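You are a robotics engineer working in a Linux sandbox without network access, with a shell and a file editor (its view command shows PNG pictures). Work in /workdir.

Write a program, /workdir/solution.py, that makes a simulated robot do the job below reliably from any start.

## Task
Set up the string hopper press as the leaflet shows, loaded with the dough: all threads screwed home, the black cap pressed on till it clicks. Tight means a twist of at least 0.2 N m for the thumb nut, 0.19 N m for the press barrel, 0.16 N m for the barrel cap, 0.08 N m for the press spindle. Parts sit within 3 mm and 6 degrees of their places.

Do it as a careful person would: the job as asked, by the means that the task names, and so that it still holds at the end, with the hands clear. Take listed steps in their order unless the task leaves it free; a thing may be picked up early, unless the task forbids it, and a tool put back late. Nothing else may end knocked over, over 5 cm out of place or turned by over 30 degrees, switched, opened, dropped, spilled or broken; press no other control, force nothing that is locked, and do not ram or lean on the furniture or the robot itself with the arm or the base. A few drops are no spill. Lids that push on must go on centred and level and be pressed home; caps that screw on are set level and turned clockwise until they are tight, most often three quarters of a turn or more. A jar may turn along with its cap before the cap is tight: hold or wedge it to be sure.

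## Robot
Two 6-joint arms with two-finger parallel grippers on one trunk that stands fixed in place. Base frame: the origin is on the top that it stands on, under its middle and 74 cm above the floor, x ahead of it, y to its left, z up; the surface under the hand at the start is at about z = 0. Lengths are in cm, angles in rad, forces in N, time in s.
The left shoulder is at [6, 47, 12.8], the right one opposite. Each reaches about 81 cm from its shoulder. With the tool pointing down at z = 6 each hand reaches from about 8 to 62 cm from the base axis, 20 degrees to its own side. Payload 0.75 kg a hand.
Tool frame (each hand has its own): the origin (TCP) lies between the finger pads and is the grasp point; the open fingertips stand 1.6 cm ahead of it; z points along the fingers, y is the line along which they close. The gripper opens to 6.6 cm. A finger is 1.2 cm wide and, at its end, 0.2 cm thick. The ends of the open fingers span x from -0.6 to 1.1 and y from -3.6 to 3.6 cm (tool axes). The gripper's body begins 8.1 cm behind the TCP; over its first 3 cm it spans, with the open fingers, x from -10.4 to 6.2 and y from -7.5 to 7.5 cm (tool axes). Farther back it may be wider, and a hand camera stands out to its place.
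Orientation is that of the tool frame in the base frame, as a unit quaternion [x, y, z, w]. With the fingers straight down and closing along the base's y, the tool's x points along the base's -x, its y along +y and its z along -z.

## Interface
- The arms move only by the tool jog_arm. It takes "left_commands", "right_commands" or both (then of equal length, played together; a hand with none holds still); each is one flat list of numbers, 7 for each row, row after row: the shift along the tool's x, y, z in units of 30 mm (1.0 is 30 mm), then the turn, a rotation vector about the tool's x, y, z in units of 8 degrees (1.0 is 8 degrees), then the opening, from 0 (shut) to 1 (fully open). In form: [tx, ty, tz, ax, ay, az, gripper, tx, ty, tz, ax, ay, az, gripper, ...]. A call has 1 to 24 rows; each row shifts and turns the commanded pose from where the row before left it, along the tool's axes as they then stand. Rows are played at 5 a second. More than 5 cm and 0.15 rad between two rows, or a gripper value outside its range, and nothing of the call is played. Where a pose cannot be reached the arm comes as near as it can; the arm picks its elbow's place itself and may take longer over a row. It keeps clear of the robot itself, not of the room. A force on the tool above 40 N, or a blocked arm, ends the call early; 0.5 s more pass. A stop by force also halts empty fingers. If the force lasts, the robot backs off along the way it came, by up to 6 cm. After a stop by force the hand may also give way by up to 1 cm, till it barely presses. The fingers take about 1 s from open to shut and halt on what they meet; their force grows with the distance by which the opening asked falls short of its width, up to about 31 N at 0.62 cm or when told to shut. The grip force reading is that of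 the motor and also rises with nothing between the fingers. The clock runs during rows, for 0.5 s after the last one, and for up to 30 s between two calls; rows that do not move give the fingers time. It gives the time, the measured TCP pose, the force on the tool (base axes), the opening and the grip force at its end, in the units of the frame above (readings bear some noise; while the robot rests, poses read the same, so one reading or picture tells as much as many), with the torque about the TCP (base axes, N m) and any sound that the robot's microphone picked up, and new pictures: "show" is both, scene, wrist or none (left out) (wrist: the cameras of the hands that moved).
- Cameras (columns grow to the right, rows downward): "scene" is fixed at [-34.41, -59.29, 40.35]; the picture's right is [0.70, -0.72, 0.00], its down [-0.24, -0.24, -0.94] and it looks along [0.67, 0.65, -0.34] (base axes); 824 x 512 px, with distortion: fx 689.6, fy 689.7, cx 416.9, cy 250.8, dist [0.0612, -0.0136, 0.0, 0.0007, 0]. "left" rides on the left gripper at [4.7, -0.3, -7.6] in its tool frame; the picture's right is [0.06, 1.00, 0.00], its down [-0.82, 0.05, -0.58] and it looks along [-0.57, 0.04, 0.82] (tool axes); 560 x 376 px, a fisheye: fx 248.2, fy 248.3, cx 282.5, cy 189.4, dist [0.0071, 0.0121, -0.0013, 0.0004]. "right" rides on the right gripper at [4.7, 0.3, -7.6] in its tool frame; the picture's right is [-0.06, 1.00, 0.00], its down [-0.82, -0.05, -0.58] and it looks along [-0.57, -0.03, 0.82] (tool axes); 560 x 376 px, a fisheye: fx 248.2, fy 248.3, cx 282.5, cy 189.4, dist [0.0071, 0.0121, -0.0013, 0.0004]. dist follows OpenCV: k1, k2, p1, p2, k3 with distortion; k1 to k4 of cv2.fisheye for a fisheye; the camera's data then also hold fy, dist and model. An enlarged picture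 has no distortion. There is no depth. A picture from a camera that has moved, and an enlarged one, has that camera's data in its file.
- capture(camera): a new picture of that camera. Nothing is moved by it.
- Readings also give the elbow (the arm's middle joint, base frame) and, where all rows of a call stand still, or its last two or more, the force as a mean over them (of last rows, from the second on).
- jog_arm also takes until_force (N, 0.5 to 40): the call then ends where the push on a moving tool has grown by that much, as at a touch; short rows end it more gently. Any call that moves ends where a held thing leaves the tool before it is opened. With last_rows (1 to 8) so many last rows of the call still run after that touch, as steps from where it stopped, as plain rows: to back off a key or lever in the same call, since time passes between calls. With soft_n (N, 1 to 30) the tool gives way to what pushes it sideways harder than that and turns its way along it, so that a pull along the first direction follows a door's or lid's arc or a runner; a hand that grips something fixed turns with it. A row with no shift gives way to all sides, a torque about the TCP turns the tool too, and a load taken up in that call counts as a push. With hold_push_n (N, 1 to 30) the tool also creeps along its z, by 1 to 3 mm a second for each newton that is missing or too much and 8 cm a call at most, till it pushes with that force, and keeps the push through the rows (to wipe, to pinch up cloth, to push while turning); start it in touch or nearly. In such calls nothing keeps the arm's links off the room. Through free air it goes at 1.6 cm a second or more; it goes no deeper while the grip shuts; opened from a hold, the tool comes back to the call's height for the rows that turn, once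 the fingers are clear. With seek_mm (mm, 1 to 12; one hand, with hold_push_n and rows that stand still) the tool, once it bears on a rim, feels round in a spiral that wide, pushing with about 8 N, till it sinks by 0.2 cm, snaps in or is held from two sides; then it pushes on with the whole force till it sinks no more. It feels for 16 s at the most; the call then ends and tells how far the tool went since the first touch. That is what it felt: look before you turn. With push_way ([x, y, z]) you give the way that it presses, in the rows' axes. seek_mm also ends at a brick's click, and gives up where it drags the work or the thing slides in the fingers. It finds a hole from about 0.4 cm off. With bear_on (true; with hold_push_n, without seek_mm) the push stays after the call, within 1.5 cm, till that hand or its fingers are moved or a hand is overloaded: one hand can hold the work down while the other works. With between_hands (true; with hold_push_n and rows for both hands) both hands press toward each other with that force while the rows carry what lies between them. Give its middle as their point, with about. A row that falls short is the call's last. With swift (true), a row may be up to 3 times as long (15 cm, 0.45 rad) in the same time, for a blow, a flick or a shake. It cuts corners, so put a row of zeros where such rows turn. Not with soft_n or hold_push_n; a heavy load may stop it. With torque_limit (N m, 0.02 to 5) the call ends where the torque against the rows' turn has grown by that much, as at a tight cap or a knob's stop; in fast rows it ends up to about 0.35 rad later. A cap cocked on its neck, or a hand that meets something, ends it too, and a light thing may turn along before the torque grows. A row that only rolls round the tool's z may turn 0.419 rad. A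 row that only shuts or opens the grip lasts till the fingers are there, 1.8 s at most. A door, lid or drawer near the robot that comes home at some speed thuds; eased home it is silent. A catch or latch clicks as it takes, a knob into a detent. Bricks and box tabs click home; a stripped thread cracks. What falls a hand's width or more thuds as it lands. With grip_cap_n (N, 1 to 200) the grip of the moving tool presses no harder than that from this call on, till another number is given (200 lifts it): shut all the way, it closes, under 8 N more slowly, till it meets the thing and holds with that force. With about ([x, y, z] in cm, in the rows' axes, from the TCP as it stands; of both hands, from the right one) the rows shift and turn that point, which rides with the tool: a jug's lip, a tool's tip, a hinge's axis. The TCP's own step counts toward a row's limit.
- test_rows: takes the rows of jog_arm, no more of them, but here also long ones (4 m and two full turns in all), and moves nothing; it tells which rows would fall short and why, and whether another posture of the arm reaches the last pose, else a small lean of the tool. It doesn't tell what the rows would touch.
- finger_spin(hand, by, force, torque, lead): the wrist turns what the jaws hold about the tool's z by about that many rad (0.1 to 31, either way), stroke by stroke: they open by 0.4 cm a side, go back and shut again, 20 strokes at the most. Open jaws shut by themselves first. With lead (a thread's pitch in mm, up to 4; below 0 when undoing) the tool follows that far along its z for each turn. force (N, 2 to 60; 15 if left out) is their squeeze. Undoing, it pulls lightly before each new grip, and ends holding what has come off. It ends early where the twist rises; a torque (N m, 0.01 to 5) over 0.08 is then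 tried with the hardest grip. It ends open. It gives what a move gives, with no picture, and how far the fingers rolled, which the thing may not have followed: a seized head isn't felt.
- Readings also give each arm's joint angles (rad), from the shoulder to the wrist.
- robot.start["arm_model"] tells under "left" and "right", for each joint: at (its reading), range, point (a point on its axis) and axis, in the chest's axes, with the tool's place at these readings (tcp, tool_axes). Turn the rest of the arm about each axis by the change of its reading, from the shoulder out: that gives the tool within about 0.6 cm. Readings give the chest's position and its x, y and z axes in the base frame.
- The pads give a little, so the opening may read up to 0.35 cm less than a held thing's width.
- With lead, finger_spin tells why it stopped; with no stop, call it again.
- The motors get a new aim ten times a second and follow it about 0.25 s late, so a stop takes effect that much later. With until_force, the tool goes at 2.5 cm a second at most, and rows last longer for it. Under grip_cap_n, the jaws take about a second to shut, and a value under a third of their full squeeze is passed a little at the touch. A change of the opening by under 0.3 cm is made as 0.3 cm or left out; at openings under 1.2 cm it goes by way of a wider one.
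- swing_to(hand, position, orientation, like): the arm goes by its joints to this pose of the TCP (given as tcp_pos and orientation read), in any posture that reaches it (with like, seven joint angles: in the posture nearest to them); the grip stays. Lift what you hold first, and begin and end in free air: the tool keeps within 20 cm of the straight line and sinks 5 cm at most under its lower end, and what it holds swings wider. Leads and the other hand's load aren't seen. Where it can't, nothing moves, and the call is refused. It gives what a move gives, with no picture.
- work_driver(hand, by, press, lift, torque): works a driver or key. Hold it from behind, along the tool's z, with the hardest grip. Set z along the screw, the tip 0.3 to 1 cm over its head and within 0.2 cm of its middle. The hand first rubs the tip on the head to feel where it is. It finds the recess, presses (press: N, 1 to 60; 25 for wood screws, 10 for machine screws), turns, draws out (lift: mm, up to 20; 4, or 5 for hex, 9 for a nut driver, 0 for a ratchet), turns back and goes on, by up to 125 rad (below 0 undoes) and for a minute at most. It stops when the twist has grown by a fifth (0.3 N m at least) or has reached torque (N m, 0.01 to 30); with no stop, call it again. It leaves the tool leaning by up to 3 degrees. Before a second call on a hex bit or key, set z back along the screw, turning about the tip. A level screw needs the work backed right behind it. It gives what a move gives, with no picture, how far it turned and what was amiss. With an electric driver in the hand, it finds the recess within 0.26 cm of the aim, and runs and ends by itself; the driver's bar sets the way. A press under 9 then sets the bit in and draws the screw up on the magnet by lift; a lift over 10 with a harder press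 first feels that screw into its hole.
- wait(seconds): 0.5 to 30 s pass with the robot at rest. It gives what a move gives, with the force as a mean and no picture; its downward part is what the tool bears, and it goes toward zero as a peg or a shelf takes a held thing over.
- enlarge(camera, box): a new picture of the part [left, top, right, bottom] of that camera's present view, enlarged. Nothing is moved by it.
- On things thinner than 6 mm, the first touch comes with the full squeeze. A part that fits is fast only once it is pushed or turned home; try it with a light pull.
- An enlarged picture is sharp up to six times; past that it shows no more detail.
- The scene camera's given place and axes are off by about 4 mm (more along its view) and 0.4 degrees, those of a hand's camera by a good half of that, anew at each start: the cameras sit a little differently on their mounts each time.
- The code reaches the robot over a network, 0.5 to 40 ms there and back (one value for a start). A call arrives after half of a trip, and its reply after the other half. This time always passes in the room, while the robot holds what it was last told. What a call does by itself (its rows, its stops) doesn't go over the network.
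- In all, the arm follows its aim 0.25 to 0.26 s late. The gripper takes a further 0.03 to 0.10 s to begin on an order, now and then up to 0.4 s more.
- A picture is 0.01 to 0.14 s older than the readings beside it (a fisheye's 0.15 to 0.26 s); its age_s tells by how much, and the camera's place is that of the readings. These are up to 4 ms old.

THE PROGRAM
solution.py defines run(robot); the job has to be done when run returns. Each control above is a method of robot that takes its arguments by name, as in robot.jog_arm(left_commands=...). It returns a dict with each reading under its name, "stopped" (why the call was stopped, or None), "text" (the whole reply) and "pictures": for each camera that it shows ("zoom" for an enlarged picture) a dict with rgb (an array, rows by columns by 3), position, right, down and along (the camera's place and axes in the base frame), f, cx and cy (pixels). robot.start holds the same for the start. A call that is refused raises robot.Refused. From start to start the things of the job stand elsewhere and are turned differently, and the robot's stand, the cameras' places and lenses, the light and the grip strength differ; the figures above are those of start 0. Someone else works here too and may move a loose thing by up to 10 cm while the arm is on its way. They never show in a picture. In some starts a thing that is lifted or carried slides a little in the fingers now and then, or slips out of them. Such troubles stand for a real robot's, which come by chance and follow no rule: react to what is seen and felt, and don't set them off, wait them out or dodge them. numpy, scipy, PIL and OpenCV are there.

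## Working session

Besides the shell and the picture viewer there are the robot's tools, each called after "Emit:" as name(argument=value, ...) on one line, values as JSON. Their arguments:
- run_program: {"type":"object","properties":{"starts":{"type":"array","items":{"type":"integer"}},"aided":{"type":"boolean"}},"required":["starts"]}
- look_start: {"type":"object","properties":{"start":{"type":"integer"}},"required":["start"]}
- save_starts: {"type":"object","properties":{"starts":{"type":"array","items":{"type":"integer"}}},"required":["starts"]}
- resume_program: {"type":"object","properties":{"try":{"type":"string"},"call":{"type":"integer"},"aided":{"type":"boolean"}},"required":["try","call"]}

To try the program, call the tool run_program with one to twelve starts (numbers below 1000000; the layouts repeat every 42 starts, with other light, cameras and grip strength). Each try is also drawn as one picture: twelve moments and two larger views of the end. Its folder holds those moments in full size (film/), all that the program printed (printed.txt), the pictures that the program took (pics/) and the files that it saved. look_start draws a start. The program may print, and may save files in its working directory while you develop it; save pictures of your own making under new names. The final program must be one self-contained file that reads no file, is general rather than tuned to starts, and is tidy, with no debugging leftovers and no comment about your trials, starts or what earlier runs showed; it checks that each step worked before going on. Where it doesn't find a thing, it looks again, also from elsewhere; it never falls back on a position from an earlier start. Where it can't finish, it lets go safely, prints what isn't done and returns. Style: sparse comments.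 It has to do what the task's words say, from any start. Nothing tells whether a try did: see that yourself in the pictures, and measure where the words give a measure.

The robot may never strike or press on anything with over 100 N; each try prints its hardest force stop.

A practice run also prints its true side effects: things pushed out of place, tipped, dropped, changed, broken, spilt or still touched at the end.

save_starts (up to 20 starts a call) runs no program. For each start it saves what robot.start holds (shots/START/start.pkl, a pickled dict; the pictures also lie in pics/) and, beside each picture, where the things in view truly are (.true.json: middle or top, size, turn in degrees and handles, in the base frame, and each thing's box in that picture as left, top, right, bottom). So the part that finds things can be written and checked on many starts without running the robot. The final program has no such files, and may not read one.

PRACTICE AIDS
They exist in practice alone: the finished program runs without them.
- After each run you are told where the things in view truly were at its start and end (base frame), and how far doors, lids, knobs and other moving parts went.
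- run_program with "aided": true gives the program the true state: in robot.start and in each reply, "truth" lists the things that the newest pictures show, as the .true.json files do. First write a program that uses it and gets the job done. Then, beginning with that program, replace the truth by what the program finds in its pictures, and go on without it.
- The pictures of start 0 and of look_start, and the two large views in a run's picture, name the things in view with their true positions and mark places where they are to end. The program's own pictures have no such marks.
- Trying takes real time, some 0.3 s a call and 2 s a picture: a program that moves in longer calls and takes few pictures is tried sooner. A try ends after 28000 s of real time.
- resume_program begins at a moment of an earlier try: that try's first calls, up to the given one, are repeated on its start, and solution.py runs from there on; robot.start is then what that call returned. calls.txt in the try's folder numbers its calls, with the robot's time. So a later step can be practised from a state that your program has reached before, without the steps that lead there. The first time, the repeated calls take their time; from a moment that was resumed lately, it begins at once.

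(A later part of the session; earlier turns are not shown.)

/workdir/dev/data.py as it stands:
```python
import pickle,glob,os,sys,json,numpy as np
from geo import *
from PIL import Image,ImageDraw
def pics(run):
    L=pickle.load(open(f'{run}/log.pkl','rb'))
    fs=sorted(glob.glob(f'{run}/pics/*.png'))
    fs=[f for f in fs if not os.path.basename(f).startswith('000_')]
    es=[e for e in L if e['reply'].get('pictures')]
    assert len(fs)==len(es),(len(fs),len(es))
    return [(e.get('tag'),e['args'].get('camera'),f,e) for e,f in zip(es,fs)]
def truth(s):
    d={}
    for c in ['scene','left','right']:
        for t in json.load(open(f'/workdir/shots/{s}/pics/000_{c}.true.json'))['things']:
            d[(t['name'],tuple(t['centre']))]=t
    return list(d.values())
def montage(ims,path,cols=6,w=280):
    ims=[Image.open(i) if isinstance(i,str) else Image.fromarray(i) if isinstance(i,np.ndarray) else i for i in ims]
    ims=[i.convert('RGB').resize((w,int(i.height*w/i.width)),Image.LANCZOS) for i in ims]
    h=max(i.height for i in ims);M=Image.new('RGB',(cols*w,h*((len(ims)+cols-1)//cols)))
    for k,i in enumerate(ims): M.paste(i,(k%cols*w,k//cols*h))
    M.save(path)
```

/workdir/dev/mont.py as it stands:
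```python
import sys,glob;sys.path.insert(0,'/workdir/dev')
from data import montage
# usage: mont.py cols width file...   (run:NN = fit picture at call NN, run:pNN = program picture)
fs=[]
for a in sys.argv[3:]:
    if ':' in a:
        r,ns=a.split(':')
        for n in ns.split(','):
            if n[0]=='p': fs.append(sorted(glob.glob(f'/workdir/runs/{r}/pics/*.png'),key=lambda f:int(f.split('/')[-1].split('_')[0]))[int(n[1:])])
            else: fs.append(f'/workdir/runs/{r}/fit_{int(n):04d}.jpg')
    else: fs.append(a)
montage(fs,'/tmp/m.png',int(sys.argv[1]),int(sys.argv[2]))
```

```bash
cd /workdir && cat src/i_base.py src/c_parts.py; cat dev/aid.py
```

```text
# ---------------------------------------------------------------- bringing the base within reach

DRAG_SPREAD, SWEEP_ROOM, POLE_AT_HAND_HEIGHT = 12.0, 16.0, (-3.2, 0)
RIM = np.concatenate(np.linspace(square(1), np.roll(square(1), -1, 0), 10, endpoint=False)) * (10.5, 9.4)


def planar(pose):
    return np.array([[*pose[:2, 3], np.arctan2(pose[1, 0], pose[0, 0])]])


def spots(states, points):
    """Where points of the base lie for each state (x, y, yaw)."""
    c, s = np.cos(states[..., 2:]), np.sin(states[..., 2:])
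    x, y = np.transpose(points)[:2]
    return np.stack([states[..., :1] + c * x - s * y, states[..., 1:2] + s * x + c * y], -1)


def dragged(states, posts, steps):
    """How the base slides and turns when a post is moved by a step; also the line of the pull."""
    lever = spots(states, [post[:2, 3] for post in POSTS])[np.arange(len(states)), posts] - states[:, :2]
    lever = lever[:, ::-1] * (-1, 1)
    swerve = (lever * steps).sum(1, keepdims=True) / (DRAG_SPREAD ** 2 + (lever ** 2).sum(1, keepdims=True))
    return states + np.c_[steps - swerve * lever, swerve], steps - swerve * lever


def awkwardness(room, states):
    """How hard it is for the arms to work at the press."""
    points = spots(states, [M[:2, 3] for M in [AXIS] + POSTS])
    left, right = (norm(points - arm.shoulder[:2], axis=-1) for arm in room.arms)
    over = lambda reach, most: np.maximum(reach - most, 0)
    return (2 * over(np.minimum(left[:, 0], right[:, 0]), 47.0) + 0.25 * over(right[:, 0], 48)
            + 0.25 * over(left[:, 1:], 54).sum(1) + over(np.minimum(left, right), 54).sum(1)
            + over(SWEEP_ROOM, norm(points - POLE_AT_HAND_HEIGHT, axis=-1)).sum(1))


def floor_plan(room, things):
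    """A function that gives the distance from points on the table to the nearest obstacle."""
    cells = np.ones((400, 400), np.uint8)
    cell = lambda points: np.round((np.asarray(points)[..., :2] + (20, 50)) * 4).astype(np.int32)
    outlines = [circle(5.6), carry(room.anchor, [(54, -16, 0), (54, 29, 0), (70, 29, 0), (70, -16, 0)])]
    outlines += [carry(M, Shape(board).corners) for board, M in zip(BOARDS, room.boards)]
    outlines += [carry(thing.pose, surface_balls(thing.shape)[:, :3]) for thing in things]
    for points in outlines:
        cv2.fillConvexPoly(cells, cv2.convexHull(cell(points)), 0)
    distance = cv2.distanceTransform(cells, cv2.DIST_L2, 5) / 4
    return lambda points: distance[tuple(np.clip(cell(points), 0, 399).T[::-1])].T


def plan_pulls(room, banned):
    """Pulls (post, step) that slide the base to a good place; the first is unlike the banned ones."""
    space = floor_plan(room, [thing for thing in room.things.values() if thing.seat is None and thing.pose is not None])
    states = planar(room.base)
    tight = min(space(spots(states, RIM)).min() - 0.25, 1.2)
    posts, ways = np.repeat([0, 1], 24), np.tile(circle(1.5), (2, 1))
    plans, spent = [[]], np.zeros(1)
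    best = awkwardness(room, states)[0], []
    for _ in range(6):
        parent, action = np.divmod(np.arange(len(states) * 48), 48)
        now, cost, grown = states[parent], spent[parent] + 0.6, []
        for length in range(1, 9):
            now = dragged(now, posts[action], ways[action])[0]
            gap = space(spots(now, RIM)).min(1)
            cost = cost + 0.02 + 0.02 * length * np.maximum(2.6 - gap, 0) ** 2
            for post, step in banned if plans == [[]] else []:
                gap[(posts[action] == post) & (norm(ways[action] * length - step, axis=1) < 2.5)] = -1
            now, cost, parent, action = (a[gap > tight] for a in (now, cost, parent, action))
            grown.append((now, cost, parent, action, np.full(len(now), length)))
        now, cost, parent, action, length = (np.concatenate(column) for column in zip(*grown))
        if not len(now):
            break
        total = cost + awkwardness(room, now)
        order = np.argsort(total)
        order = order[np.sort(np.unique(np.round(now[order] / (1.5, 1.5, 0.15)), axis=0, return_index=True)[1])][:120]
        plans = [plans[parent[k]] + [(posts[action[k]], ways[action[k]] * length[k])] for k in order]
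        states, spent = now[order], cost[order]
        if total[order[0]] < best[0]:
            best = total[order[0]], plans[0]
    return best[1]


def hold_on_post(room, post, step):
    """An arm and its pose for a pull, with the fingers closing along the line of the pull; also that line."""
    line = unit(np.r_[dragged(planar(room.base), [post], step[None])[1][0], 0])
    step, solids, options = np.r_[step, 0], room.solids(), []
    grip = POSTS[post] @ shift(z=4.6)
    for arm in room.arms:
        for sign in (-1, 1):
            for lean in range(-45, 46, 15):
                axes = turn(line * lean * DEG) @ np.array([cross(sign * line, -Z), sign * line, -Z]).T
                pose = frame(axes, carry(room.base @ grip, (0, 0, 0))) @ shift(-PAD_MIDDLE, 0, -0.6)
                q, reached = arm.solve([pose, moved(pose, 6 * Z), moved(pose, 1.2 * step), moved(pose, step + 6 * Z)])
                if reached.all() and np.ptp(q, axis=0).max() < 1.5:
                    space = min(room.clearance(arm, q[:2], hand_balls(3.6), solids).min() + 0.5,
                                room.clearance(arm, q[2:], hand_balls(3.6), room.solids(["base"])).min())
                    if space > 0.7:
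                        options.append((strain(q).max() + abs(lean) / 30 + norm((q[1] - arm.q) * LEVERS) / 60, arm, pose))
    return (*min(options, key=lambda option: option[0])[1:], line) if options else None


def pull_post(room, eyes, post, step, arm, pose, line):
    relative, step = inverse(room.base) @ pose, np.r_[step, 0]
    room.make_way(arm)
    arm.grip(WIDEST)
    room.travel(arm, arm.solve(moved(pose, 6 * Z))[0])
    arm.rest()
    eyes.station(arm)
    pose = room.base @ relative
    arm.opening = 3.6 / WIDEST
    arm.line(moved(pose, 5.5 * Z))
    arm.line(pose, 1.0)
    arm.settle(pose, (0, 0, 1), 0.15, 0.4, 0.04, 5)
    arm.grip(0, 200, 2)
    eyes.base_lost = True
    start = arm.tool()[:3, 3]
    for _ in range(3):
        left = step - (arm.tool()[:3, 3] - start) * (1, 1, 0)
        if left @ unit(step) < 0.4 or arm.gap < 1.0:
            break
        arm.line(moved(pose, step + 1.5 * line + (left if _ else 0)), 0.8)
        note("pull", arm, moved(pose, step))
    arm.rest(2)
    done, state = (arm.tool()[:3, 3] - start)[None, :2], planar(room.base)
    arm.grip(3.6, rows=2)
    arm.line(moved(arm.tool(), 6 * Z), 1.2)
    for _ in range(8):
        state = dragged(state, [post], done / 8)[0]
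    room.set_base(shift(*state[0, :2]) @ spin(state[0, 2]))
    arm.grip(WIDEST)
    room.travel(arm, vantage(room, arm, carry(room.base, (0, 0, 3)), (2.5, 0, 14)))
    arm.rest()
    eyes.station(arm, 1.5)


def bring_base(room, eyes):
    """Slides the base by its posts to where an arm can work straight over the top of the press."""
    for _ in range(8):
        room.make_way(None)
        banned, hold = [], None
        while not hold:
            pulls = plan_pulls(room, banned)
            if not pulls or len(banned) > 30:
                return
            hold = hold_on_post(room, *pulls[0])
            banned.append(pulls[0])
        pull_post(room, eyes, *pulls[0], *hold)


# ---------------------------------------------------------------- the kit (cm)

PLATE, POST_TOP, STUD_TOP, POST_SPAN = 2.2, 7.0, 9.0, 7.2
AXIS = shift(0, 2.25, 0)
POSTS = [AXIS @ shift(side * POST_SPAN) for side in (-1, 1)]
NESTS = {name: shift(x, -6.35, PLATE) for name, x in (("star disc", -6.6), ("ribbon disc", 0), ("noodle disc", 6.6))}


def ring(r):
    return Lathe([(r, 0), (r + 0.335, 0), (r + 0.335, 0.275), (r + 0.29, 0.275), (r, 0.03)], faint=range(5))


POST = Lathe([(0, PLATE), (1.29, PLATE), (1.29, 2.5), (0.79, 2.78), (0.79, POST_TOP), (0.36, POST_TOP),
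              (0.36, 8.9), (0.3, STUD_TOP), (0, STUD_TOP)], faint=(2, 5, 6))
FITTINGS = ([(ring(2.115), M) for M in NESTS.values()] + [(ring(3.718), AXIS @ shift(z=PLATE))]
            + [(POST, M) for M in POSTS])
BASE = Shape(*FITTINGS, colour="brass")
PLATE_SOLID = Shape(Block((-10.5, -9.4, 0), (10.5, 9.4, PLATE)))


def circle(r, at=(0, 0), count=24):
    a = np.arange(count) * 2 * np.pi / count
    return np.c_[np.cos(a), np.sin(a)] * r + at


def figure(corners, z):
    return Wire(np.c_[corners, np.full(len(corners), z)][np.r_[:len(corners), 0]])


def square(half):
    return half * np.array([(1, 1), (-1, 1), (-1, -1), (1, -1)])


CUP = Lathe([(0, 0), (1.92, 0), (2.0, 0.08), (2.0, 1.08), (1.79, 1.08), (1.79, 0.28), (0, 0.28)], faint=[1])
STAR = circle(1, count=12) * np.tile([[1.17], [0.504]], (6, 1))
SLOT = square(1) * (1.105, 0.135) + (0, 0.4)
SHAPES = {
    "star disc": Shape(CUP, figure(STAR, 0.3), colour="brass"),
    "ribbon disc": Shape(CUP, figure(SLOT, 0.3), figure(-SLOT, 0.3), colour="brass"),
    "noodle disc": Shape(CUP, *[figure(circle(0.36, at), 0.3) for at in circle(0.88, count=3)], colour="brass"),
    "steel disc": Shape(CUP),
    "saucer": Shape(Lathe([(0, 0), (3.31, 0), (4.37, 1.13), (4.6, 2.0), (4.49, 2.0), (4.27, 1.17), (3.25, 0.1), (0, 0.1)],
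                          faint=(2, 5))),
    "bridge": Shape(Block((-8.8, -2.79, 0), (8.8, 2.79, 0.48)),
                    Lathe([(1.74, 0.48), (2.51, 0.48), (2.51, 1.41), (2.2, 1.41), (2.08, 1.29), (2.08, 0.91), (1.74, 0.91)],
                          faint=(0, 4, 5)),
                    *[figure(circle(0.47, (x, 0)), 0.48) for x in (-POST_SPAN, POST_SPAN)], colour="brass"),
    "nut": Shape(Lathe([(0.55, 0), (0.79, 0), (0.79, 0.6), (1.4, 0.6), (1.4, 1.8), (0.416, 1.8), (0.416, 0.13)]),
                 colour="brass"),
    "dough": Shape(Lathe([(0, 0), (1.35, 0), (1.62, 0.15), (1.7, 0.5), (1.7, 4.3), (1.62, 4.65), (1.35, 4.8), (0, 4.8)],
                         faint=range(8)), colour="white"),
    "barrel": Shape(Lathe([(2.59, 0), (2.85, 0), (2.85, 1.41), (2.4, 1.41), (2.4, 8.54), (2.2, 8.54), (2.09, 8.4),
                           (2.09, 1.0), (2.59, 1.0)]), colour="brass"),
    "piston": Shape(Lathe([(0, 0), (1.83, 0), (2.01, 0.19), (2.01, 1.23), (0.7, 1.23), (0.7, 2.83), (0, 2.83)],
                          faint=(1, 2)), colour="brass"),
    "cap": Shape(Lathe([(2.5, 0), (2.85, 0), (2.85, 1.72), (1.3, 1.72), (1.3, 3.32), (0.93, 3.32), (0.735, 3.12),
                        (0.735, 1.1), (2.5, 1.1)]), colour="brass"),
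    "spindle": Shape(Lathe([(0, 0), (0.47, 0), (0.675, 0.2), (0.675, 4.37), (1.38, 4.37), (1.38, 5.77), (0, 5.77)]),
                     Block((-0.48, -0.48, 5.77), (0.48, 0.48, 7.33)),
                     Lathe([(0, 7.33), (0.295, 7.33), (0.295, 8.13), (0.17, 8.28), (0, 8.28)]), colour="brass"),
    "wheel": Shape(Lathe(circle(0.48, (3.62, 0.5), 16)), Lathe([(0, 0), (1.305, 0), (1.305, 1.56), (0, 1.56)]),
                   Block((-3.2, -0.29, 0.26), (3.2, 0.29, 0.68)), Block((-0.29, -3.2, 0.26), (0.29, 3.2, 0.68)),
                   figure(square(0.543), 1.56), colour="red"),
    "black cap": Shape(Lathe([(0.36, 0), (1.0, 0), (1.0, 1.31), (0.7, 1.62), (0, 1.62), (0, 1.1), (0.36, 1.1)]),
                       colour="black"),
}
FOLDS = {"star disc": 6, "ribbon disc": 2, "noodle disc": 3, "bridge": 2, "spindle": 4, "wheel": 4}
# ---- development aids (never part of the final file)
import pickle, time, sys, traceback, resource
KINDS={"steel saucer":"saucer","press bridge":"bridge","steel disc":"steel disc","star disc":"star disc","ribbon disc":"ribbon disc","noodle disc":"noodle disc",
 "dough roll":"dough","press piston":"piston","hand wheel":"wheel","thumb nut":"nut","press barrel":"barrel","barrel cap":"cap","press spindle":"spindle","wheel cap":"black cap","press base":"base"}
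LOG=open('log.txt','w',buffering=1);np.set_printoptions(precision=2,suppress=True,linewidth=250)
NOW=dict(t=0,n=0,job=None);TRUTH={};DUMP=True
class Cap(BaseException): pass
def log(*a): print('%5.0f #%d'%(NOW['t'],NOW['n']),*a,file=LOG)
def take_truth(T):
    for t in T or []:
        k=KINDS.get(t['name'])
        if k=='nut':
            L=TRUTH.setdefault(k,[]);d=[norm(np.subtract(u['centre'],t['centre'])) for u in L]
            if len(L)<2 and min(d+[9])>1: L.append(t)
            else: L[int(np.argmin(d))]=t
        elif k: TRUTH[k]=[t]
def versus(kind,pose):
    if kind not in TRUTH: return ''
    m=carry(pose,SHAPES[kind].middle if kind!='base' else (0,0,4.5));t=min(TRUTH[kind],key=lambda t:norm(m-t['centre']))
    y=''
    if (kind in FOLDS or kind=='base') and t['tilt']<3: y=' dyaw %.0f'%wrap(np.arctan2(pose[1,0],pose[0,0])/DEG-t['yaw'],360/FOLDS.get(kind,1))
    return 'ERR %s tilt %.0f/%d%s'%(m-t['centre'],tilt(pose)/DEG,t['tilt'],y)
_call=Arm.call
def _logged(self,name,**k):
    r=_call(self,name,**k);NOW['n']+=1;NOW['t']=r.get('time_s',NOW['t']);take_truth(r.get('truth'))
    t=r['text']
    if NOW['t']-NOW.setdefault('t0',NOW['t'])>CAP: raise Cap()
    if name=='test_rows': NOW['tests']=NOW.get('tests',0)+1
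    if r['stopped'] and 'torque grew' not in r['stopped'] or 'as far as' in t or 'heard' in t: log('  !!',(r['stopped'] or '')[:90],[l for l in t.split('\n') if l.startswith('heard') or 'as far' in l])
    return r
Arm.call=_logged
def dstr(A,B,axes=None):
    d=difference(A,B);R=np.eye(3) if axes is None else axes[:3,:3];return '%s %s'%(d[:3]@R,(d[3:]@R/DEG).round(1))
def bare_view(v):
    d=dict(v.__dict__);d['arm']=v.arm.hand;return d
def note(what,arm,*a):
    if what=='found':
        for kind,pose,value in a[0]: log('found',kind,'%.2f'%value,carry(pose,SHAPES[kind].middle).round(),versus(kind,pose))
        if DUMP and a[1]:
            room=NOW['job'].room;W={id(p.wide):bare_view(p.wide) for p,_ in a[1]}
            pickle.dump(dict(anchor=room.anchor,boards=room.boards,base=room.base,truth=TRUTH,lost=[t.kind for t in NOW['job'].finder.lost()]+[k for k,_,_ in a[0]],wides=W,
               looks=[(id(p.wide),tuple(p)[1:],bare_view(v)) for p,v in a[1]]),open('looks_%04d.pkl'%NOW['n'],'wb'))
        log('looks',len(a[1]),'cpu %.0f'%time.process_time())
    elif what=='TROUBLE': log('TROUBLE',a[0][:110],'' if sys.exc_info()[0] is Trouble else 'EXCEPTION '+traceback.format_exc())
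    elif what in('relay','verify'): log(what,arm.hand[0],*a)
    elif isinstance(a[0],Fit):
        kind=what.replace('rummage ','').replace('study ','').replace('seat ','').replace('first ','').replace('second ','');kind='base' if kind in('station','study') else kind
        log(what,arm.hand[0],'%.2f n%d'%(a[0].score,a[0].count),dstr(a[0].pose,a[1],arm.tool() if what.startswith('held') else None),versus(kind,a[0].pose))
        if len(a)>2:
            im=a[2].rgb.copy();im[a[2].free==0]//=2
            for P,c in((a[1],(255,0,255)),(a[0].pose,(0,255,0))):
                for u in outline(a[2],a[3],P,7.,*a[4:5])[1]: cv2.circle(im,tuple(int(x*16) for x in u),14,c,-1,cv2.LINE_AA,4)
            cv2.putText(im,'%d %s %.2f'%(NOW['n'],what,a[0].score),(4,22),0,.8,(255,255,255),2)
            f='fit_%04d.jpg'%NOW['n'];cv2.imwrite(f.replace('.jpg','b.jpg') if os.path.exists(f) else f,im[...,::-1])
            if DUMP and what!='mate': pickle.dump(dict(what=what,pose=a[0].pose,guess=a[1],tool=arm.tool(),truth=TRUTH.get(kind),view=bare_view(a[2]),views=[bare_view(v) for v in a[5]] if len(a)>5 else None),open('fit_%04d.pkl'%NOW['n'],'wb'))
    elif not isinstance(a[0],np.ndarray): log(what,np.array(a,float),'z %.2f q5 %.2f T %.2f gap %.2f sq %.0f'%(arm.tool()[2,3],arm.q[5],arm.twist,arm.gap,arm.squeeze),arm.force.round())
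    else: log(what,arm.hand[0],'off',dstr(arm.tool(),a[0]),'gap %.2f sq %.1f F'%(arm.gap,arm.squeeze),arm.force.round(),*a[1:])
class Proxy:
    def __init__(s,r,start=None): s.r=r;s.Refused=r.Refused;s.start=start or r.start
    def __getattr__(s,n): return getattr(s.r,n)
def save(job,tag):
    S=dict(n=NOW['n'],base=job.room.base,anchor=job.room.anchor,boards=job.room.boards,things={n:{k:v for k,v in t.__dict__.items() if k not in('shape','grip','leads')} for n,t in job.room.things.items()},
      arms=[dict(bracket=a.bracket,faults=a.faults,aim=a.aim,drift=a.drift,synced=a.synced,opening=a.opening,load=a.load and a.load.name,q=a.q,gap=a.gap) for a in job.arms],start=job.first)
    pickle.dump(S,open('state_%s.pkl'%tag.replace(' ','_'),'wb'));log('SAVED',tag,'tests',NOW.get('tests'),'cpu %.0f rss %d'%(time.process_time(),resource.getrusage(0).ru_maxrss/1e3))
def restore(robot,run,tag):
    S=pickle.load(open(f'/workdir/runs/{run}/state_{tag.replace(" ","_")}.pkl','rb'))
    job=Job(Proxy(robot,S['start']));job.first=S['start'];room=job.room;room.base,room.anchor,room.unseen=S['base'],S['anchor'],[];room.boards=S.get('boards',[S['anchor']]*2);NOW['n']=S['n']
    for n,d in S['things'].items(): room.things[n].__dict__.update(d)
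    for a,d in zip(job.arms,S['arms']):
        a.__dict__.update(d);a.load=room.things.get(d['load'])
        if type(robot).__name__=='Fake': robot.k[a.hand].q=a.q;robot.put(a.hand,a.bare(a.aim)[0]);robot.state[a.hand+'_finger_gap']=a.gap
        else: a.read(robot.start)
    return job
CAP=2700;RESUME=None;UNTIL=None;SKIP=()
def run(robot):
    try:
        take_truth(robot.start.get('truth'));names=[s.name for s in STEPS]
        if RESUME:
            NOW['job']=job=restore(robot,*RESUME)
            for n in names[:names.index(RESUME[1]) if RESUME[1]!='base' else 0]: t=job.room.things[n];t.done=t.handled=True
        else:
            NOW['job']=job=Job(robot);job.first=dict(robot.start)
            job.persist(job.get_bearings, 3)
            log('anchor',job.room.anchor[:2,3],'yaw %.1f'%(job.room.anchor[1,0]/DEG),'bridge',[t['centre'] for t in TRUTH.get('bridge',[])],'lost',[t.name for t in job.finder.lost()]);save(job,'base')
        for n in SKIP: job.room.things[n].done=True
        if UNTIL=='base': return
        try:
            if not RESUME or RESUME[1]=='base': job.persist(lambda: bring_base(job.room,job.eyes), 4)
            for _ in range(3*len(STEPS)):
                if not job.left() or job.left()[0].name==UNTIL: break
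                name=job.left()[0].name;log('=====',name);save(job,name)
                job.persist(job.advance,14)
            log('DONE')
        except Trouble as e: log('GAVE UP',e);print('gave up',job.left()[0].name)
        job.finish()
    except (Exception,Cap): log(traceback.format_exc());print('crash')
CALLS=[]
_send=Arm.call
def _rec(self,name,**k):
    aim=self.aim;r=_send(self,name,**k)
    if name in('jog_arm','swing_to'): CALLS.append((NOW['n'],self.hand,sys._getframe(2).f_code.co_name,aim,self.q,self.force,self.drift.copy(),self.gap))
    return r
Arm.call=_rec
_save=save
def save(job,tag): _save(job,tag);pickle.dump(CALLS,open('calls.pkl','wb'))
_holds=Hands.holds
def _hl(s,arm,grip):
    ok=_holds(s,arm,grip)
    if not ok and DUMP:
        cv2.imwrite('fit_%04d.jpg'%(NOW['n']+1),arm.picture(around(arm.tool()[:3,3],4)).rgb[...,::-1]);log('not held: gap',arm.gap)
    return ok
Hands.holds=_hl
_note0=note
def note(what,arm,*a):
    if what=='tighten' and DUMP and TRUTH:
        arm.picture();t=min(TRUTH[arm.load.kind],key=lambda t:norm(arm.tool()[:3,3]-t['centre']));a+=(t['yaw'],TRUTH['base'][0]['yaw'])
    _note0(what,arm,*a)
```

```bash
cd /workdir && awk '/===== dough/,/===== cap/' runs/036_start60/log.txt | cut -c1-190 | head -150
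```

```text
 1270 #1073 ===== dough
 1270 #1073 SAVED dough tests 97 cpu 182 rss 460
 1284 #1086 study dough r 0.90 n259 [ 0.11 -0.27 -0.13] [-0.  -0.   0.1] ERR [-0.5  -0.2  -0.18] tilt 90/90
 1292 #1239 relay r [  5.92 -23.2    1.7 ] [0.87 0.5  0.  ] dough (1.6, 1.6, 2.9, 0.87, 2.5, 1.8, False)
 1304 #1244 dough r 0.86 n195 [-0.    0.15  0.08] [-0. -0. -0.] ERR [-0.51 -0.05 -0.09] tilt 90/90
 1309 #1248 settled r off [0.01 0.06 0.02] [ 0.3 -0.1  0.3] gap 4.70 sq 0.1 F [-1. -0.  1.]
 1310 #1249 rested r off [-0.01 -0.02 -0.05] [-0.   0.1  0.5] gap 4.70 sq 0.0 F [ 0.  0. -1.]
 1312 #1250 grip r off [-0.    0.02 -0.04] [0.1 0.1 0.5] gap 2.75 sq 9.6 F [ 0. -0. -1.]
 1315 #1253 held dough r 0.71 n156 [0.04 0.01 0.04] [ 0.1 -0.1 -0.2] 
 1315 #1253 held dough r 0.71 n159 [0.04 0.01 0.04] [ 0.3 -0.1 -0.2] 
 1323 #1262 held dough r 0.82 n173 [-0.  0. -0.] [ 0.2  0.1 -0. ] 
 1323 #1262 held dough r 0.83 n174 [-0.  0. -0.] [ 0.4  0.1 -0. ] 
 1327 #1264 down r off [ 0.03  0.02 -0.17] [ 0.6 -0.1  0.2] gap 2.75 sq 4.8 F [-0.  3.  6.]
 1342 #1276 study dough r 0.85 n233 [ 0.33 -0.43 -0.1 ] [-18.5  -8.2  -0. ] ERR [-0.43 -0.1  -0.26] tilt 92/91
 1354 #1289 dough r 0.61 n203 [-0.14  0.15  0.16] [ 0.5 -0.8  0.2] ERR [-0.57  0.04 -0.15] tilt 89/91
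 1361 #1295 settled r off [-0.03 -0.02 -0.04] [ 0.1  0.2 -0.1] gap 4.67 sq 0.0 F [ 1. -2.  0.]
 1362 #1296 rested r off [-0.1   0.01 -0.07] [ 0.4  0.5 -0.2] gap 4.67 sq 0.1 F [ 1. -2.  2.]
 1365 #1297 grip r off [-0.23 -0.03 -0.15] [ 0.7  1.  -0.4] gap 2.67 sq 0.8 F [ 1. -0.  0.]
 1368 #1300 held dough r 0.28 n82 [-0.09 -0.01 -0.  ] [-0.2  0.4  3.3] 
 1368 #1300 held dough r 0.51 n161 [ 0.18 -0.04  0.15] [ 0.5 15.6  7. ] 
 1374 #1304 station r 0.53 n730 [ 0.16 -0.23 -0.31] [-0.1 -0.1  0. ] ERR [ 0.03 -0.28 -0.23] tilt 0/0 dyaw -1
 1374 #1305 mate r 0.29 n296 [-0.16  0.    0.16] [ 0. -0.  0.] 
 1374 #1306 held dough r 0.78 n156 [ 0.01 -0.03 -0.05] [-0.7 -1.3  2.8] 
 1374 #1306 held dough r 0.78 n154 [ 0.01 -0.02 -0.05] [-1.4 -1.3  2.9] 
 1387 #1319 held dough r 0.77 n158 [-0.   -0.02 -0.02] [-0.4 -0.3  3.1] 
 1387 #1319 held dough r 0.76 n157 [-0.   -0.01 -0.01] [-1.  -0.2  3.2] 
 1400 #1333 hover r off [ 0.02 -0.   -0.04] [ 0.2  0.  -0.1] gap 2.73 sq 4.8 F [ -6. -11.  -3.]
 1402 #1334 dip r off [0.11 0.04 0.25] [ 0.1 -0.1 -0.1] gap 2.73 sq 4.1 F [ -6. -12.  -2.] 0.5
 1404 #1335 sink r off [0.   0.2  0.01] [ 0.6 -0.1  0.4] gap 2.73 sq 4.4 F [1. 3. 5.] 0.05
 1409 #1340 station r 0.43 n682 [-0.09  0.26  0.13] [ 0.2 -0.2 -0.1] ERR [-0.07 -0.03 -0.1 ] tilt 0/0 dyaw -1
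 1409 #1341 mate r 0.46 n1039 [-0.01 -0.04  0.12] [-0.1  0.1  0.2] 
 1409 #1341 seat dough r 0.27 n95 [-0.1  -0.05  0.27] [ 0.8 -1.8  0.1] ERR [-0.01 -0.46 -0.  ] tilt 2/150
 1409 #1341 verify l [0.63 0.89 0.43 0.  ] [ 0.03 -0.19  0.27]
 1409 #1341 verify l [0.63 0.89 0.43 0.  ] [ 0.03 -0.19  0.27]
 1409 #1341 verify l [0.63 0.89 0.43 0.  ] [ 0.03 -0.19  0.27]
 1409 #1341 ===== barrel
 1409 #1341 SAVED barrel tests 268 cpu 190 rss 460
 1422 #1349 study barrel r 0.61 n671 [-0.    0.21  0.37] [-0.1 -0.6  0.1] ERR [-0.42 -0.31 -0.11] tilt 90/90
 1434 #1354 barrel r 0.68 n489 [-0.1   0.27  0.01] [0.  0.3 0.2] ERR [-0.53 -0.05 -0.09] tilt 90/90
 1442 #1362 settled r off [0.06 0.01 0.  ] [-0.  -0.3 -0.2] gap 6.09 sq 0.0 F [ 0. -2. -5.]
 1443 #1363 rested r off [0.15 0.07 0.15] [ 0.3 -0.6 -0.4] gap 6.09 sq 0.0 F [-4. -5.  1.]
 1444 #1364 grip r off [0.2  0.08 0.17] [ 0.4 -0.7 -0.5] gap 4.76 sq 33.4 F [-3. -3. -0.]
 1447 #1367 held barrel r 0.66 n303 [ 0.21 -0.02 -0.03] [-0.   0.4 -0.7] 
 1447 #1367 held barrel r 0.66 n303 [ 0.21 -0.02 -0.03] [-0.1  0.4 -0.5] 
 1453 #1370 station r 0.50 n219 [-0.18 -0.15 -0.24] [0.7 0.2 0.2] ERR [-0.25 -0.29 -0.2 ] tilt 1/0 dyaw -1
 1453 #1371 mate r 0.27 n348 [0.09 0.21 0.09] [-0.   0.1 -0.1] 
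 1453 #1372 held barrel r 0.55 n302 [-0.  0.  0.] [-0.   0.1 -0. ] 
 1453 #1372 held barrel r 0.55 n302 [0.   0.05 0.  ] [-0.5  0.2 -0.9] 
 1459 #1377 held barrel r 0.58 n303 [ 0.   -0.01  0.  ] [0.1 0.  0.3] 
 1459 #1377 held barrel r 0.58 n303 [ 0.   -0.01  0.  ] [0.1 0.  0.2] 
 1488 #1406 hover r off [-0.   -0.02  0.  ] [-0.3  0.   0.3] gap 4.70 sq 30.6 F [ 4. 10.  9.]
 1490 #1407 dip r off [-0.06  0.04  0.54] [-0.2 -0.1  0.5] gap 4.70 sq 30.6 F [-6. -6. 15.] 0.41000000000000003
 1492 #1408 sink r off [0.03 0.19 0.23] [ 0.7 -0.1  0. ] gap 4.70 sq 29.8 F [ 0.  2. 20.] 0.3
 1495 #1409 sink r off [-0.01  0.16  0.26] [ 0.6 -0.6  0.1] gap 4.70 sq 30.3 F [2. 7. 9.] 0.3
 1499 #1410 sink r off [0.02 0.13 0.26] [ 0.5 -0.5  0.1] gap 4.70 sq 30.0 F [ 3.  7. 10.] 0.4
 1500 #1412 held barrel r 0.15 n307 [ 0.2   0.01 -0.08] [-0.   0.3  0. ] 
 1500 #1412 held barrel r 0.16 n302 [ 0.08  0.   -0.1 ] [-0.1  2.3 -0.3] 
 1504 #1416 station r 0.19 n347 [ 0.35  0.22 -0.08] [-0.1 -0.2 -1. ] ERR [ 0.09 -0.07 -0.28] tilt 1/0 dyaw -2
 1504 #1416 TROUBLE the base is not where it was 
 1517 #1422 base l 0.36 n842 [12.23 12.08  0.  ] [-0.3  0.3 42.5] ERR [-0.   -0.11  0.  ] tilt 0/0 dyaw -1
 1528 #1425 base l 0.34 n822 [12.29 12.17 -0.03] [ 0.3 -1.2 42.4] ERR [-0.04 -0.12 -0.03] tilt 1/0 dyaw -1
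 1539 #1428 base l 0.30 n845 [12.36 12.14  0.01] [-0.1 -0.6 42.8] ERR [ 0.06 -0.1   0.01] tilt 1/0 dyaw -1
 1548 #1432 base l 0.46 n625 [12.15 12.13 -0.37] [ 0.4  0.5 43. ] ERR [-0.06 -0.11 -0.37] tilt 1/0 dyaw -1
 1559 #1435 base l 0.43 n756 [12.3  12.06 -0.09] [-0.4 -0.7 42.5] ERR [-0.02 -0.16 -0.09] tilt 1/0 dyaw -1
 1569 #1438 base l 0.41 n778 [12.31 12.17  0.06] [ 0.9 -1.6 43.1] ERR [-0.02 -0.17  0.05] tilt 2/0 dyaw -1
 1578 #1442 station l 0.39 n592 [-0.02  0.07  0.07] [0.2 0.7 0.2] ERR [ 0.02 -0.09 -0.02] tilt 0/0 dyaw -1
 1578 #1443 mate l 0.42 n1323 [-0.01  0.06  0.02] [0.  0.1 0.2] 
 1578 #1443 seat barrel l 0.17 n444 [-0.36  0.27  0.07] [ 4.3 -6.1 -0.6] ERR [-0.14  1.93 -1.1 ] tilt 7/33
 1585 #1446 station l 0.43 n587 [-0.05 -0.04 -0.13] [ 0.1  0.  -0.2] ERR [-0.04 -0.09 -0.13] tilt 0/0 dyaw -1
 1585 #1447 mate l 0.43 n1273 [ 0.06 -0.1   0.01] [-0.  -0.1  0.1] 
 1585 #1447 seat barrel l 0.23 n574 [-0.04 -0.25 -0.  ] [  0.2 -10.   -0.2] ERR [-0.09  1.54 -1.32] tilt 10/33
 1592 #1450 station l 0.39 n584 [-0.04  0.17  0.07] [ 0.  -0.4 -0.1] ERR [-0.04 -0.03 -0.05] tilt 0/0 dyaw -1
 1592 #1451 mate l 0.35 n1209 [ 0.03 -0.09  0.07] [0.  0.2 0.1] 
 1592 #1451 seat barrel l 0.27 n467 [-0.29 -0.13 -0.26] [4.  3.8 0.1] ERR [ 0.59  1.44 -1.37] tilt 5/33
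 1592 #1451 verify l [0.86 0.62 1.22 0.  ] [ 0.41 -0.13 -0.28]
 1592 #1451 verify l [0.86 0.62 1.22 0.  ] [ 0.41 -0.13 -0.28]
 1592 #1451 TROUBLE the barrel does not sit right 
 1604 #1459 study barrel l 0.15 n886 [-0.14 -0.47 -0.76] [-0.5 -6.1 89.2] ERR [ 0.19  1.28 -2.11] tilt 0/33
 1643 #1487 looks 8 cpu 250
 1649 #1491 station l 0.33 n853 [ 0.01  0.03 -0.13] [-0.3  0.1 -0.1] ERR [-0.01 -0.06 -0.1 ] tilt 0/0 dyaw -1
 1736 #1531 looks 9 cpu 335
 1807 #1600 board l 0.86 n633 [-0.03  0.03 -0.03] [0.  0.  0.1] 
 1807 #1600 board r 0.55 n690 [ 0.1  -0.23 -0.11] [ 0.  -0.  -0.3] 
 1807 #1600 found cap 1.59 [ 22. -31.   2.] ERR [-0.58 -0.14 -0.22] tilt 0/0
 1807 #1600 found piston 1.58 [ 29. -32.   2.] ERR [-0.57 -0.24 -0.11] tilt 0/0
 1807 #1600 found wheel 1.48 [ 28. -19.   1.] ERR [-0.42 -0.1  -0.38] tilt 0/0 dyaw -1
 1807 #1600 found barrel 1.41 [7. 4. 3.] ERR [-0.16  0.02 -0.06] tilt 93/94
 1807 #1600 found spindle 1.25 [ 37. -34.   2.] ERR [-0.67 -0.4  -0.12] tilt 81/81
 1807 #1600 found black cap 1.22 [ 26. -10.   1.] ERR [-0.21 -0.12 -0.36] tilt 0/0
 1807 #1600 looks 24 cpu 363
 1807 #1600 looks 0 cpu 363
 1807 #1600 looks 0 cpu 363
 1807 #1600 looks 0 cpu 363
 1807 #1600 looks 0 cpu 363
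 1807 #1600 looks 0 cpu 363
 1845 #1617 study barrel l 0.52 n754 [-0.08 -0.02  0.23] [-0.2 -0.  -0.1] ERR [-0.25 -0.01  0.18] tilt 93/94
 1852 #1841 relay l [ 4.31 24.13  2.93] [ 0.86 -0.5  -0.06] barrel (2.8, 2.8, 4.8, 0.9, 31, 1.3, False)
 1867 #1849 barrel l 0.71 n327 [ 0.03  0.02 -0.15] [ 0.2 -0.   0.2] ERR [-0.2   0.01  0.02] tilt 93/94
 1872 #1853 settled l off [-0.01  0.    0.08] [-0.2 -0.4 -0. ] gap 6.09 sq 0.0 F [-1.  2.  1.]
 1872 #1854 rested l off [-0.05  0.03  0.08] [ 0.  -0.6 -0. ] gap 6.09 sq 0.1 F [ 2. -5.  0.]
 1874 #1855 grip l off [-0.02  0.01  0.08] [-0.1 -0.6  0.1] gap 4.73 sq 32.2 F [ 2. -9.  1.]
 1876 #1858 held barrel l 0.64 n301 [ 0.02 -0.02  0.08] [-0.  -0.  -0.1] 
 1876 #1858 held barrel l 0.64 n301 [ 0.02 -0.02  0.08] [-0.  -0.  -0.1] 
 1881 #1867 held barrel l 0.63 n357 [ 0.01  0.02 -0.  ] [0.  0.1 0. ] 
 1881 #1867 held barrel l 0.63 n357 [ 0.01  0.02 -0.  ] [0.  0.1 0. ] 
 1885 #1869 down l off [-0.14 -0.18  0.03] [-1.  -0.1  0.3] gap 4.73 sq 33.0 F [0. 3. 7.]
 1900 #1881 study barrel l 0.41 n1072 [-0.34 -0.6   0.18] [-81.4  46.3   5.8] ERR [-0.05 -0.04  0.15] tilt 93/94
 1921 #1890 barrel l 0.74 n582 [-0.04 -0.   -0.14] [0.1 0.2 0.4] ERR [-0.07 -0.01 -0.  ] tilt 94/94
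 1933 #1902 settled l off [-0.07 -0.06 -0.09] [-0.3 -0.5  0.1] gap 6.09 sq 0.0 F [ 2. -4. -3.]
 1934 #1903 rested l off [-0.12 -0.06 -0.08] [-0.3 -0.5 -0. ] gap 6.09 sq 0.0 F [ 0. -0. -1.]
 1935 #1904 grip l off [-0.12 -0.07 -0.09] [-0.3 -0.6  0. ] gap 4.67 sq 32.8 F [ 1. -1.  0.]
 1938 #1907 held barrel l 0.65 n458 [-0.04 -0.01 -0.07] [-0.  -0.2 -0.5] 
 1938 #1907 held barrel l 0.65 n458 [-0.04 -0.01 -0.07] [-0.1 -0.2 -0.5] 
 1943 #1910 station l 0.42 n545 [-0.09  0.21  0.02] [ 0.4  0.1 -0.2] ERR [-0.09  0.11 -0.08] tilt 0/0 dyaw -1
 1943 #1911 mate l 0.69 n451 [ 0.03 -0.2   0.05] [ 0.  -0.1 -0.3] 
 1943 #1912 held barrel l 0.66 n478 [-0.  0. -0.] [ 0.  -0.1  0. ] 
 1943 #1912 held barrel l 0.66 n478 [-0.  0. -0.] [ 0.  -0.1 -0. ] 
 1950 #1918 held barrel l 0.62 n469 [ 0. -0.  0.] [-0.   0.   0.1] 
 1950 #1918 held barrel l 0.62 n469 [ 0. -0.  0.] [0.  0.  0.1] 
 1968 #1935 hover l off [-0.07 -0.01 -0.05] [ 0.1 -0.3 -0.1] gap 4.67 sq 33.1 F [ 0. -0. -4.]
 1970 #1936 dip l off [-0.12 -0.14  0.44] [ 0.  -0.5 -0.5] gap 4.67 sq 33.6 F [-1.  4.  2.] 0.41000000000000003
 1972 #1937 sink l off [-0.08 -0.12  0.32] [ 0.1 -0.8 -0.7] gap 4.67 sq 32.7 F [-3. -4. 11.] 0.3
 1974 #1938 sink l off [-0.1   0.07  0.06] [-0.2 -0.3  0. ] gap 4.67 sq 33.4 F [  5. -16.  -3.] 0.3
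 1975 #1940 held barrel l 0.65 n472 [0.01 0.   0.  ] [ 0.  -0.4  0.1] 
 1975 #1940 held barrel l 0.65 n472 [0.01 0.   0.  ] [ 0.  -0.4  0.1] 
 1980 #1944 station l 0.40 n795 [-0.   -0.12  0.13] [-0.4  0.1  0.2] ERR [-0.09  0.02  0.05] tilt 0/0 dyaw -1
 1980 #1945 mate l 0.38 n976 [-0.05 -0.15  0.02] [-0.   0.1 -0.1] 
 1980 #1945 seat barrel l 0.69 n482 [-0.    0.   -0.01] [ 0.1 -0.2  0. ] ERR [-0.18 -0.3   0.02] tilt 0/0
 1980 #1945 verify l [0.04 0.03 0.05 0.  ] [-0.   -0.02 -0.01]
 1980 #1945 verify l [0.04 0.03 0.05 0.  ] [-0.   -0.02 -0.01]
 1980 #1945 verify l [0.04 0.03 0.05 0.  ] [-0.   -0.02 -0.01]
 1986 #1950 station l 0.44 n838 [ 0.14  0.13 -0.17] [ 0.2 -0.4  0.4] ERR [-0.04 -0.01 -0.09] tilt 0/0 dyaw -1
 1989 #1954 regrip l 0.66 n1010 [ 0.01 -0.06  0.1 ] [-0.1  0.1  0. ] 
 1994 #1958 centred l off [ 0.02 -0.05 -0.03] [-0.2 -0.1  0.2] gap 6.09 sq 0.0 F [ 3. -5.  3.]
 2001 #1962 stroke [0.] z 16.15 q5 0.00 T 0.03 gap 4.73 sq 32 [ 2. -4.  6.]
 2004 #1964 stroke [0.] z 15.99 q5 2.84 T 0.03 gap 4.70 sq 32 [ 2. -4.  4.]
 2004 #1964 height [0.48 0.9 ] z 15.99 q5 2.84 T 0.03 gap 4.70 sq 32 [ 2. -4.  4.]
 2010 #1970 regrip l 0.66 n1008 [-0.08  0.03  0.06] [-0.2  0.2  0. ] 
 2012 #1972 centred l off [ 0.03  0.03 -0.14] [ 0.  -0.1 -0.2] gap 6.09 sq 0.1 F [-6. 10. -4.]
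 2019 #1976 stroke [0.] z 15.86 q5 -0.01 T 0.05 gap 4.76 sq 33 [ 3. -6. -0.]
 2024 #1978 stroke [0.] z 15.74 q5 2.84 T 0.07 gap 4.73 sq 33 [-3.  4.  5.]
 2024 #1978 height [0.34 1.81] z 15.74 q5 2.84 T 0.07 gap 4.73 sq 33 [-3.  4.  5.]
 2030 #1984 regrip l 0.70 n1011 [ 0.   -0.02  0.  ] [-0.2  0.1  0. ] 
 2032 #1986 centred l off [-0.02 -0.03 -0.05] [ 0.1 -0.2 -0.2] gap 6.15 sq 0.0 F [-6. 10. -3.]
 2040 #1990 stroke [0.] z 15.85 q5 -0.01 T 0.00 gap 4.73 sq 33 [ 2. -4.  4.]
 2044 #1992 stroke [0.] z 15.71 q5 2.84 T 0.05 gap 4.73 sq 33 [ 3. -4.  7.]
 2044 #1992 height [0.18 2.71] z 15.71 q5 2.84 T 0.05 gap 4.73 sq 33 [ 3. -4.  7.]
 2050 #1998 regrip l 0.70 n1011 [-0.03  0.01  0.01] [-0.2  0.1 -0. ] 
 2051 #1999 centred l off [0.02 0.03 0.08] [-0.1 -0.6  0.1] gap 6.12 sq 0.0 F [-4.  6. -2.]
 2057 #2003 stroke [1.] z 15.81 q5 -1.36 T -0.14 gap 4.70 sq 32 [-1.  2.  0.]
```

```bash
cd /workdir && python dev/mont.py 4 480 036_start60:1276,1289,1300,1305,1306,1319,1341,1371 && ls runs/036_start60/ | grep -E "fit_13[0-9][0-9]" ; grep -h "seat dough" runs/03[3-6]*/log.txt | cut -c1-150
```

```text
fit_1300.jpg
fit_1300.pkl
fit_1300b.jpg
fit_1305.jpg
fit_1306.jpg
fit_1306.pkl
fit_1306b.jpg
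fit_1319.jpg
fit_1319.pkl
fit_1319b.jpg
fit_1341.jpg
fit_1341.pkl
fit_1341b.jpg
fit_1349.jpg
fit_1349.pkl
fit_1354.jpg
fit_1354.pkl
fit_1367.jpg
fit_1367.pkl
fit_1367b.jpg
fit_1371.jpg
fit_1372.jpg
fit_1372.pkl
fit_1372b.jpg
fit_1377.jpg
fit_1377.pkl
fit_1377b.jpg
 1355 #1215 seat dough r 0.87 n196 [-0.02  0.01 -0.01] [ 0.8 -1.1  0. ] ERR [-0.3   0.12  0.08] tilt 1/0
 1120 #933 seat dough r 0.92 n138 [-0.05 -0.09 -0.05] [0.9 0.3 0. ] ERR [-0.02  0.15 -0.06] tilt 0/180
 1232 #1229 seat dough r 0.81 n190 [ 0.06 -0.11  0.06] [-0.5  0.4  0. ] ERR [-0.49 -0.29 -0.07] tilt 0/180
 1443 #1355 seat dough r 0.85 n147 [-0.04 -0.09  0.12] [-0.  -0.1 -0. ] ERR [0.57 0.5  0.07] tilt 0/0
 1205 #1318 seat dough r 0.81 n184 [ 0.13 -0.02  0.03] [ 1.1 -1.2  0. ] ERR [0.09 0.21 0.1 ] tilt 2/0
 1279 #1325 seat dough r 0.64 n147 [-0.16 -0.04 -0.08] [0.2 0.4 0. ] ERR [-0.15 -0.08  0.1 ] tilt 1/0
 1342 #1249 seat dough r 0.54 n145 [ 0.05  0.09 -0.05] [0.2 0.1 0. ] ERR [-0.18 -0.21  0.1 ] tilt 0/0
 1120 #1040 seat dough r 0.78 n211 [-0.   -0.04  0.02] [-1.9  0.3  0. ] ERR [ 0.08 -0.06  0.1 ] tilt 2/0
 1159 #1185 seat dough r 0.62 n203 [-0.07 -0.03 -0.01] [0.5 0.2 0. ] ERR [-0.1  -0.02  0.  ] tilt 0/0
 1258 #1163 seat dough r 0.63 n170 [0.16 0.05 0.05] [-1.  -0.8  0. ] ERR [-0.58 -0.04  0.11] tilt 2/0
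 1085 #998 seat dough r 0.76 n163 [-0.   -0.03 -0.16] [-0.4  0.4 -0. ] ERR [ 0.61  0.41 -0.15] tilt 1/0
 1409 #1341 seat dough r 0.27 n95 [-0.1  -0.05  0.27] [ 0.8 -1.8  0.1] ERR [-0.01 -0.46 -0.  ] tilt 2/150
 1223 #1097 seat dough r 0.84 n180 [0.08 0.01 0.12] [ 1.1 -0.6 -0. ] ERR [0.03 0.26 0.03] tilt 1/0
 1103 #1050 seat dough r 0.68 n220 [ 0.13 -0.18  0.17] [-0.9 -0.6 -0. ] ERR [-0.17 -0.13  0.16] tilt 1/0
```

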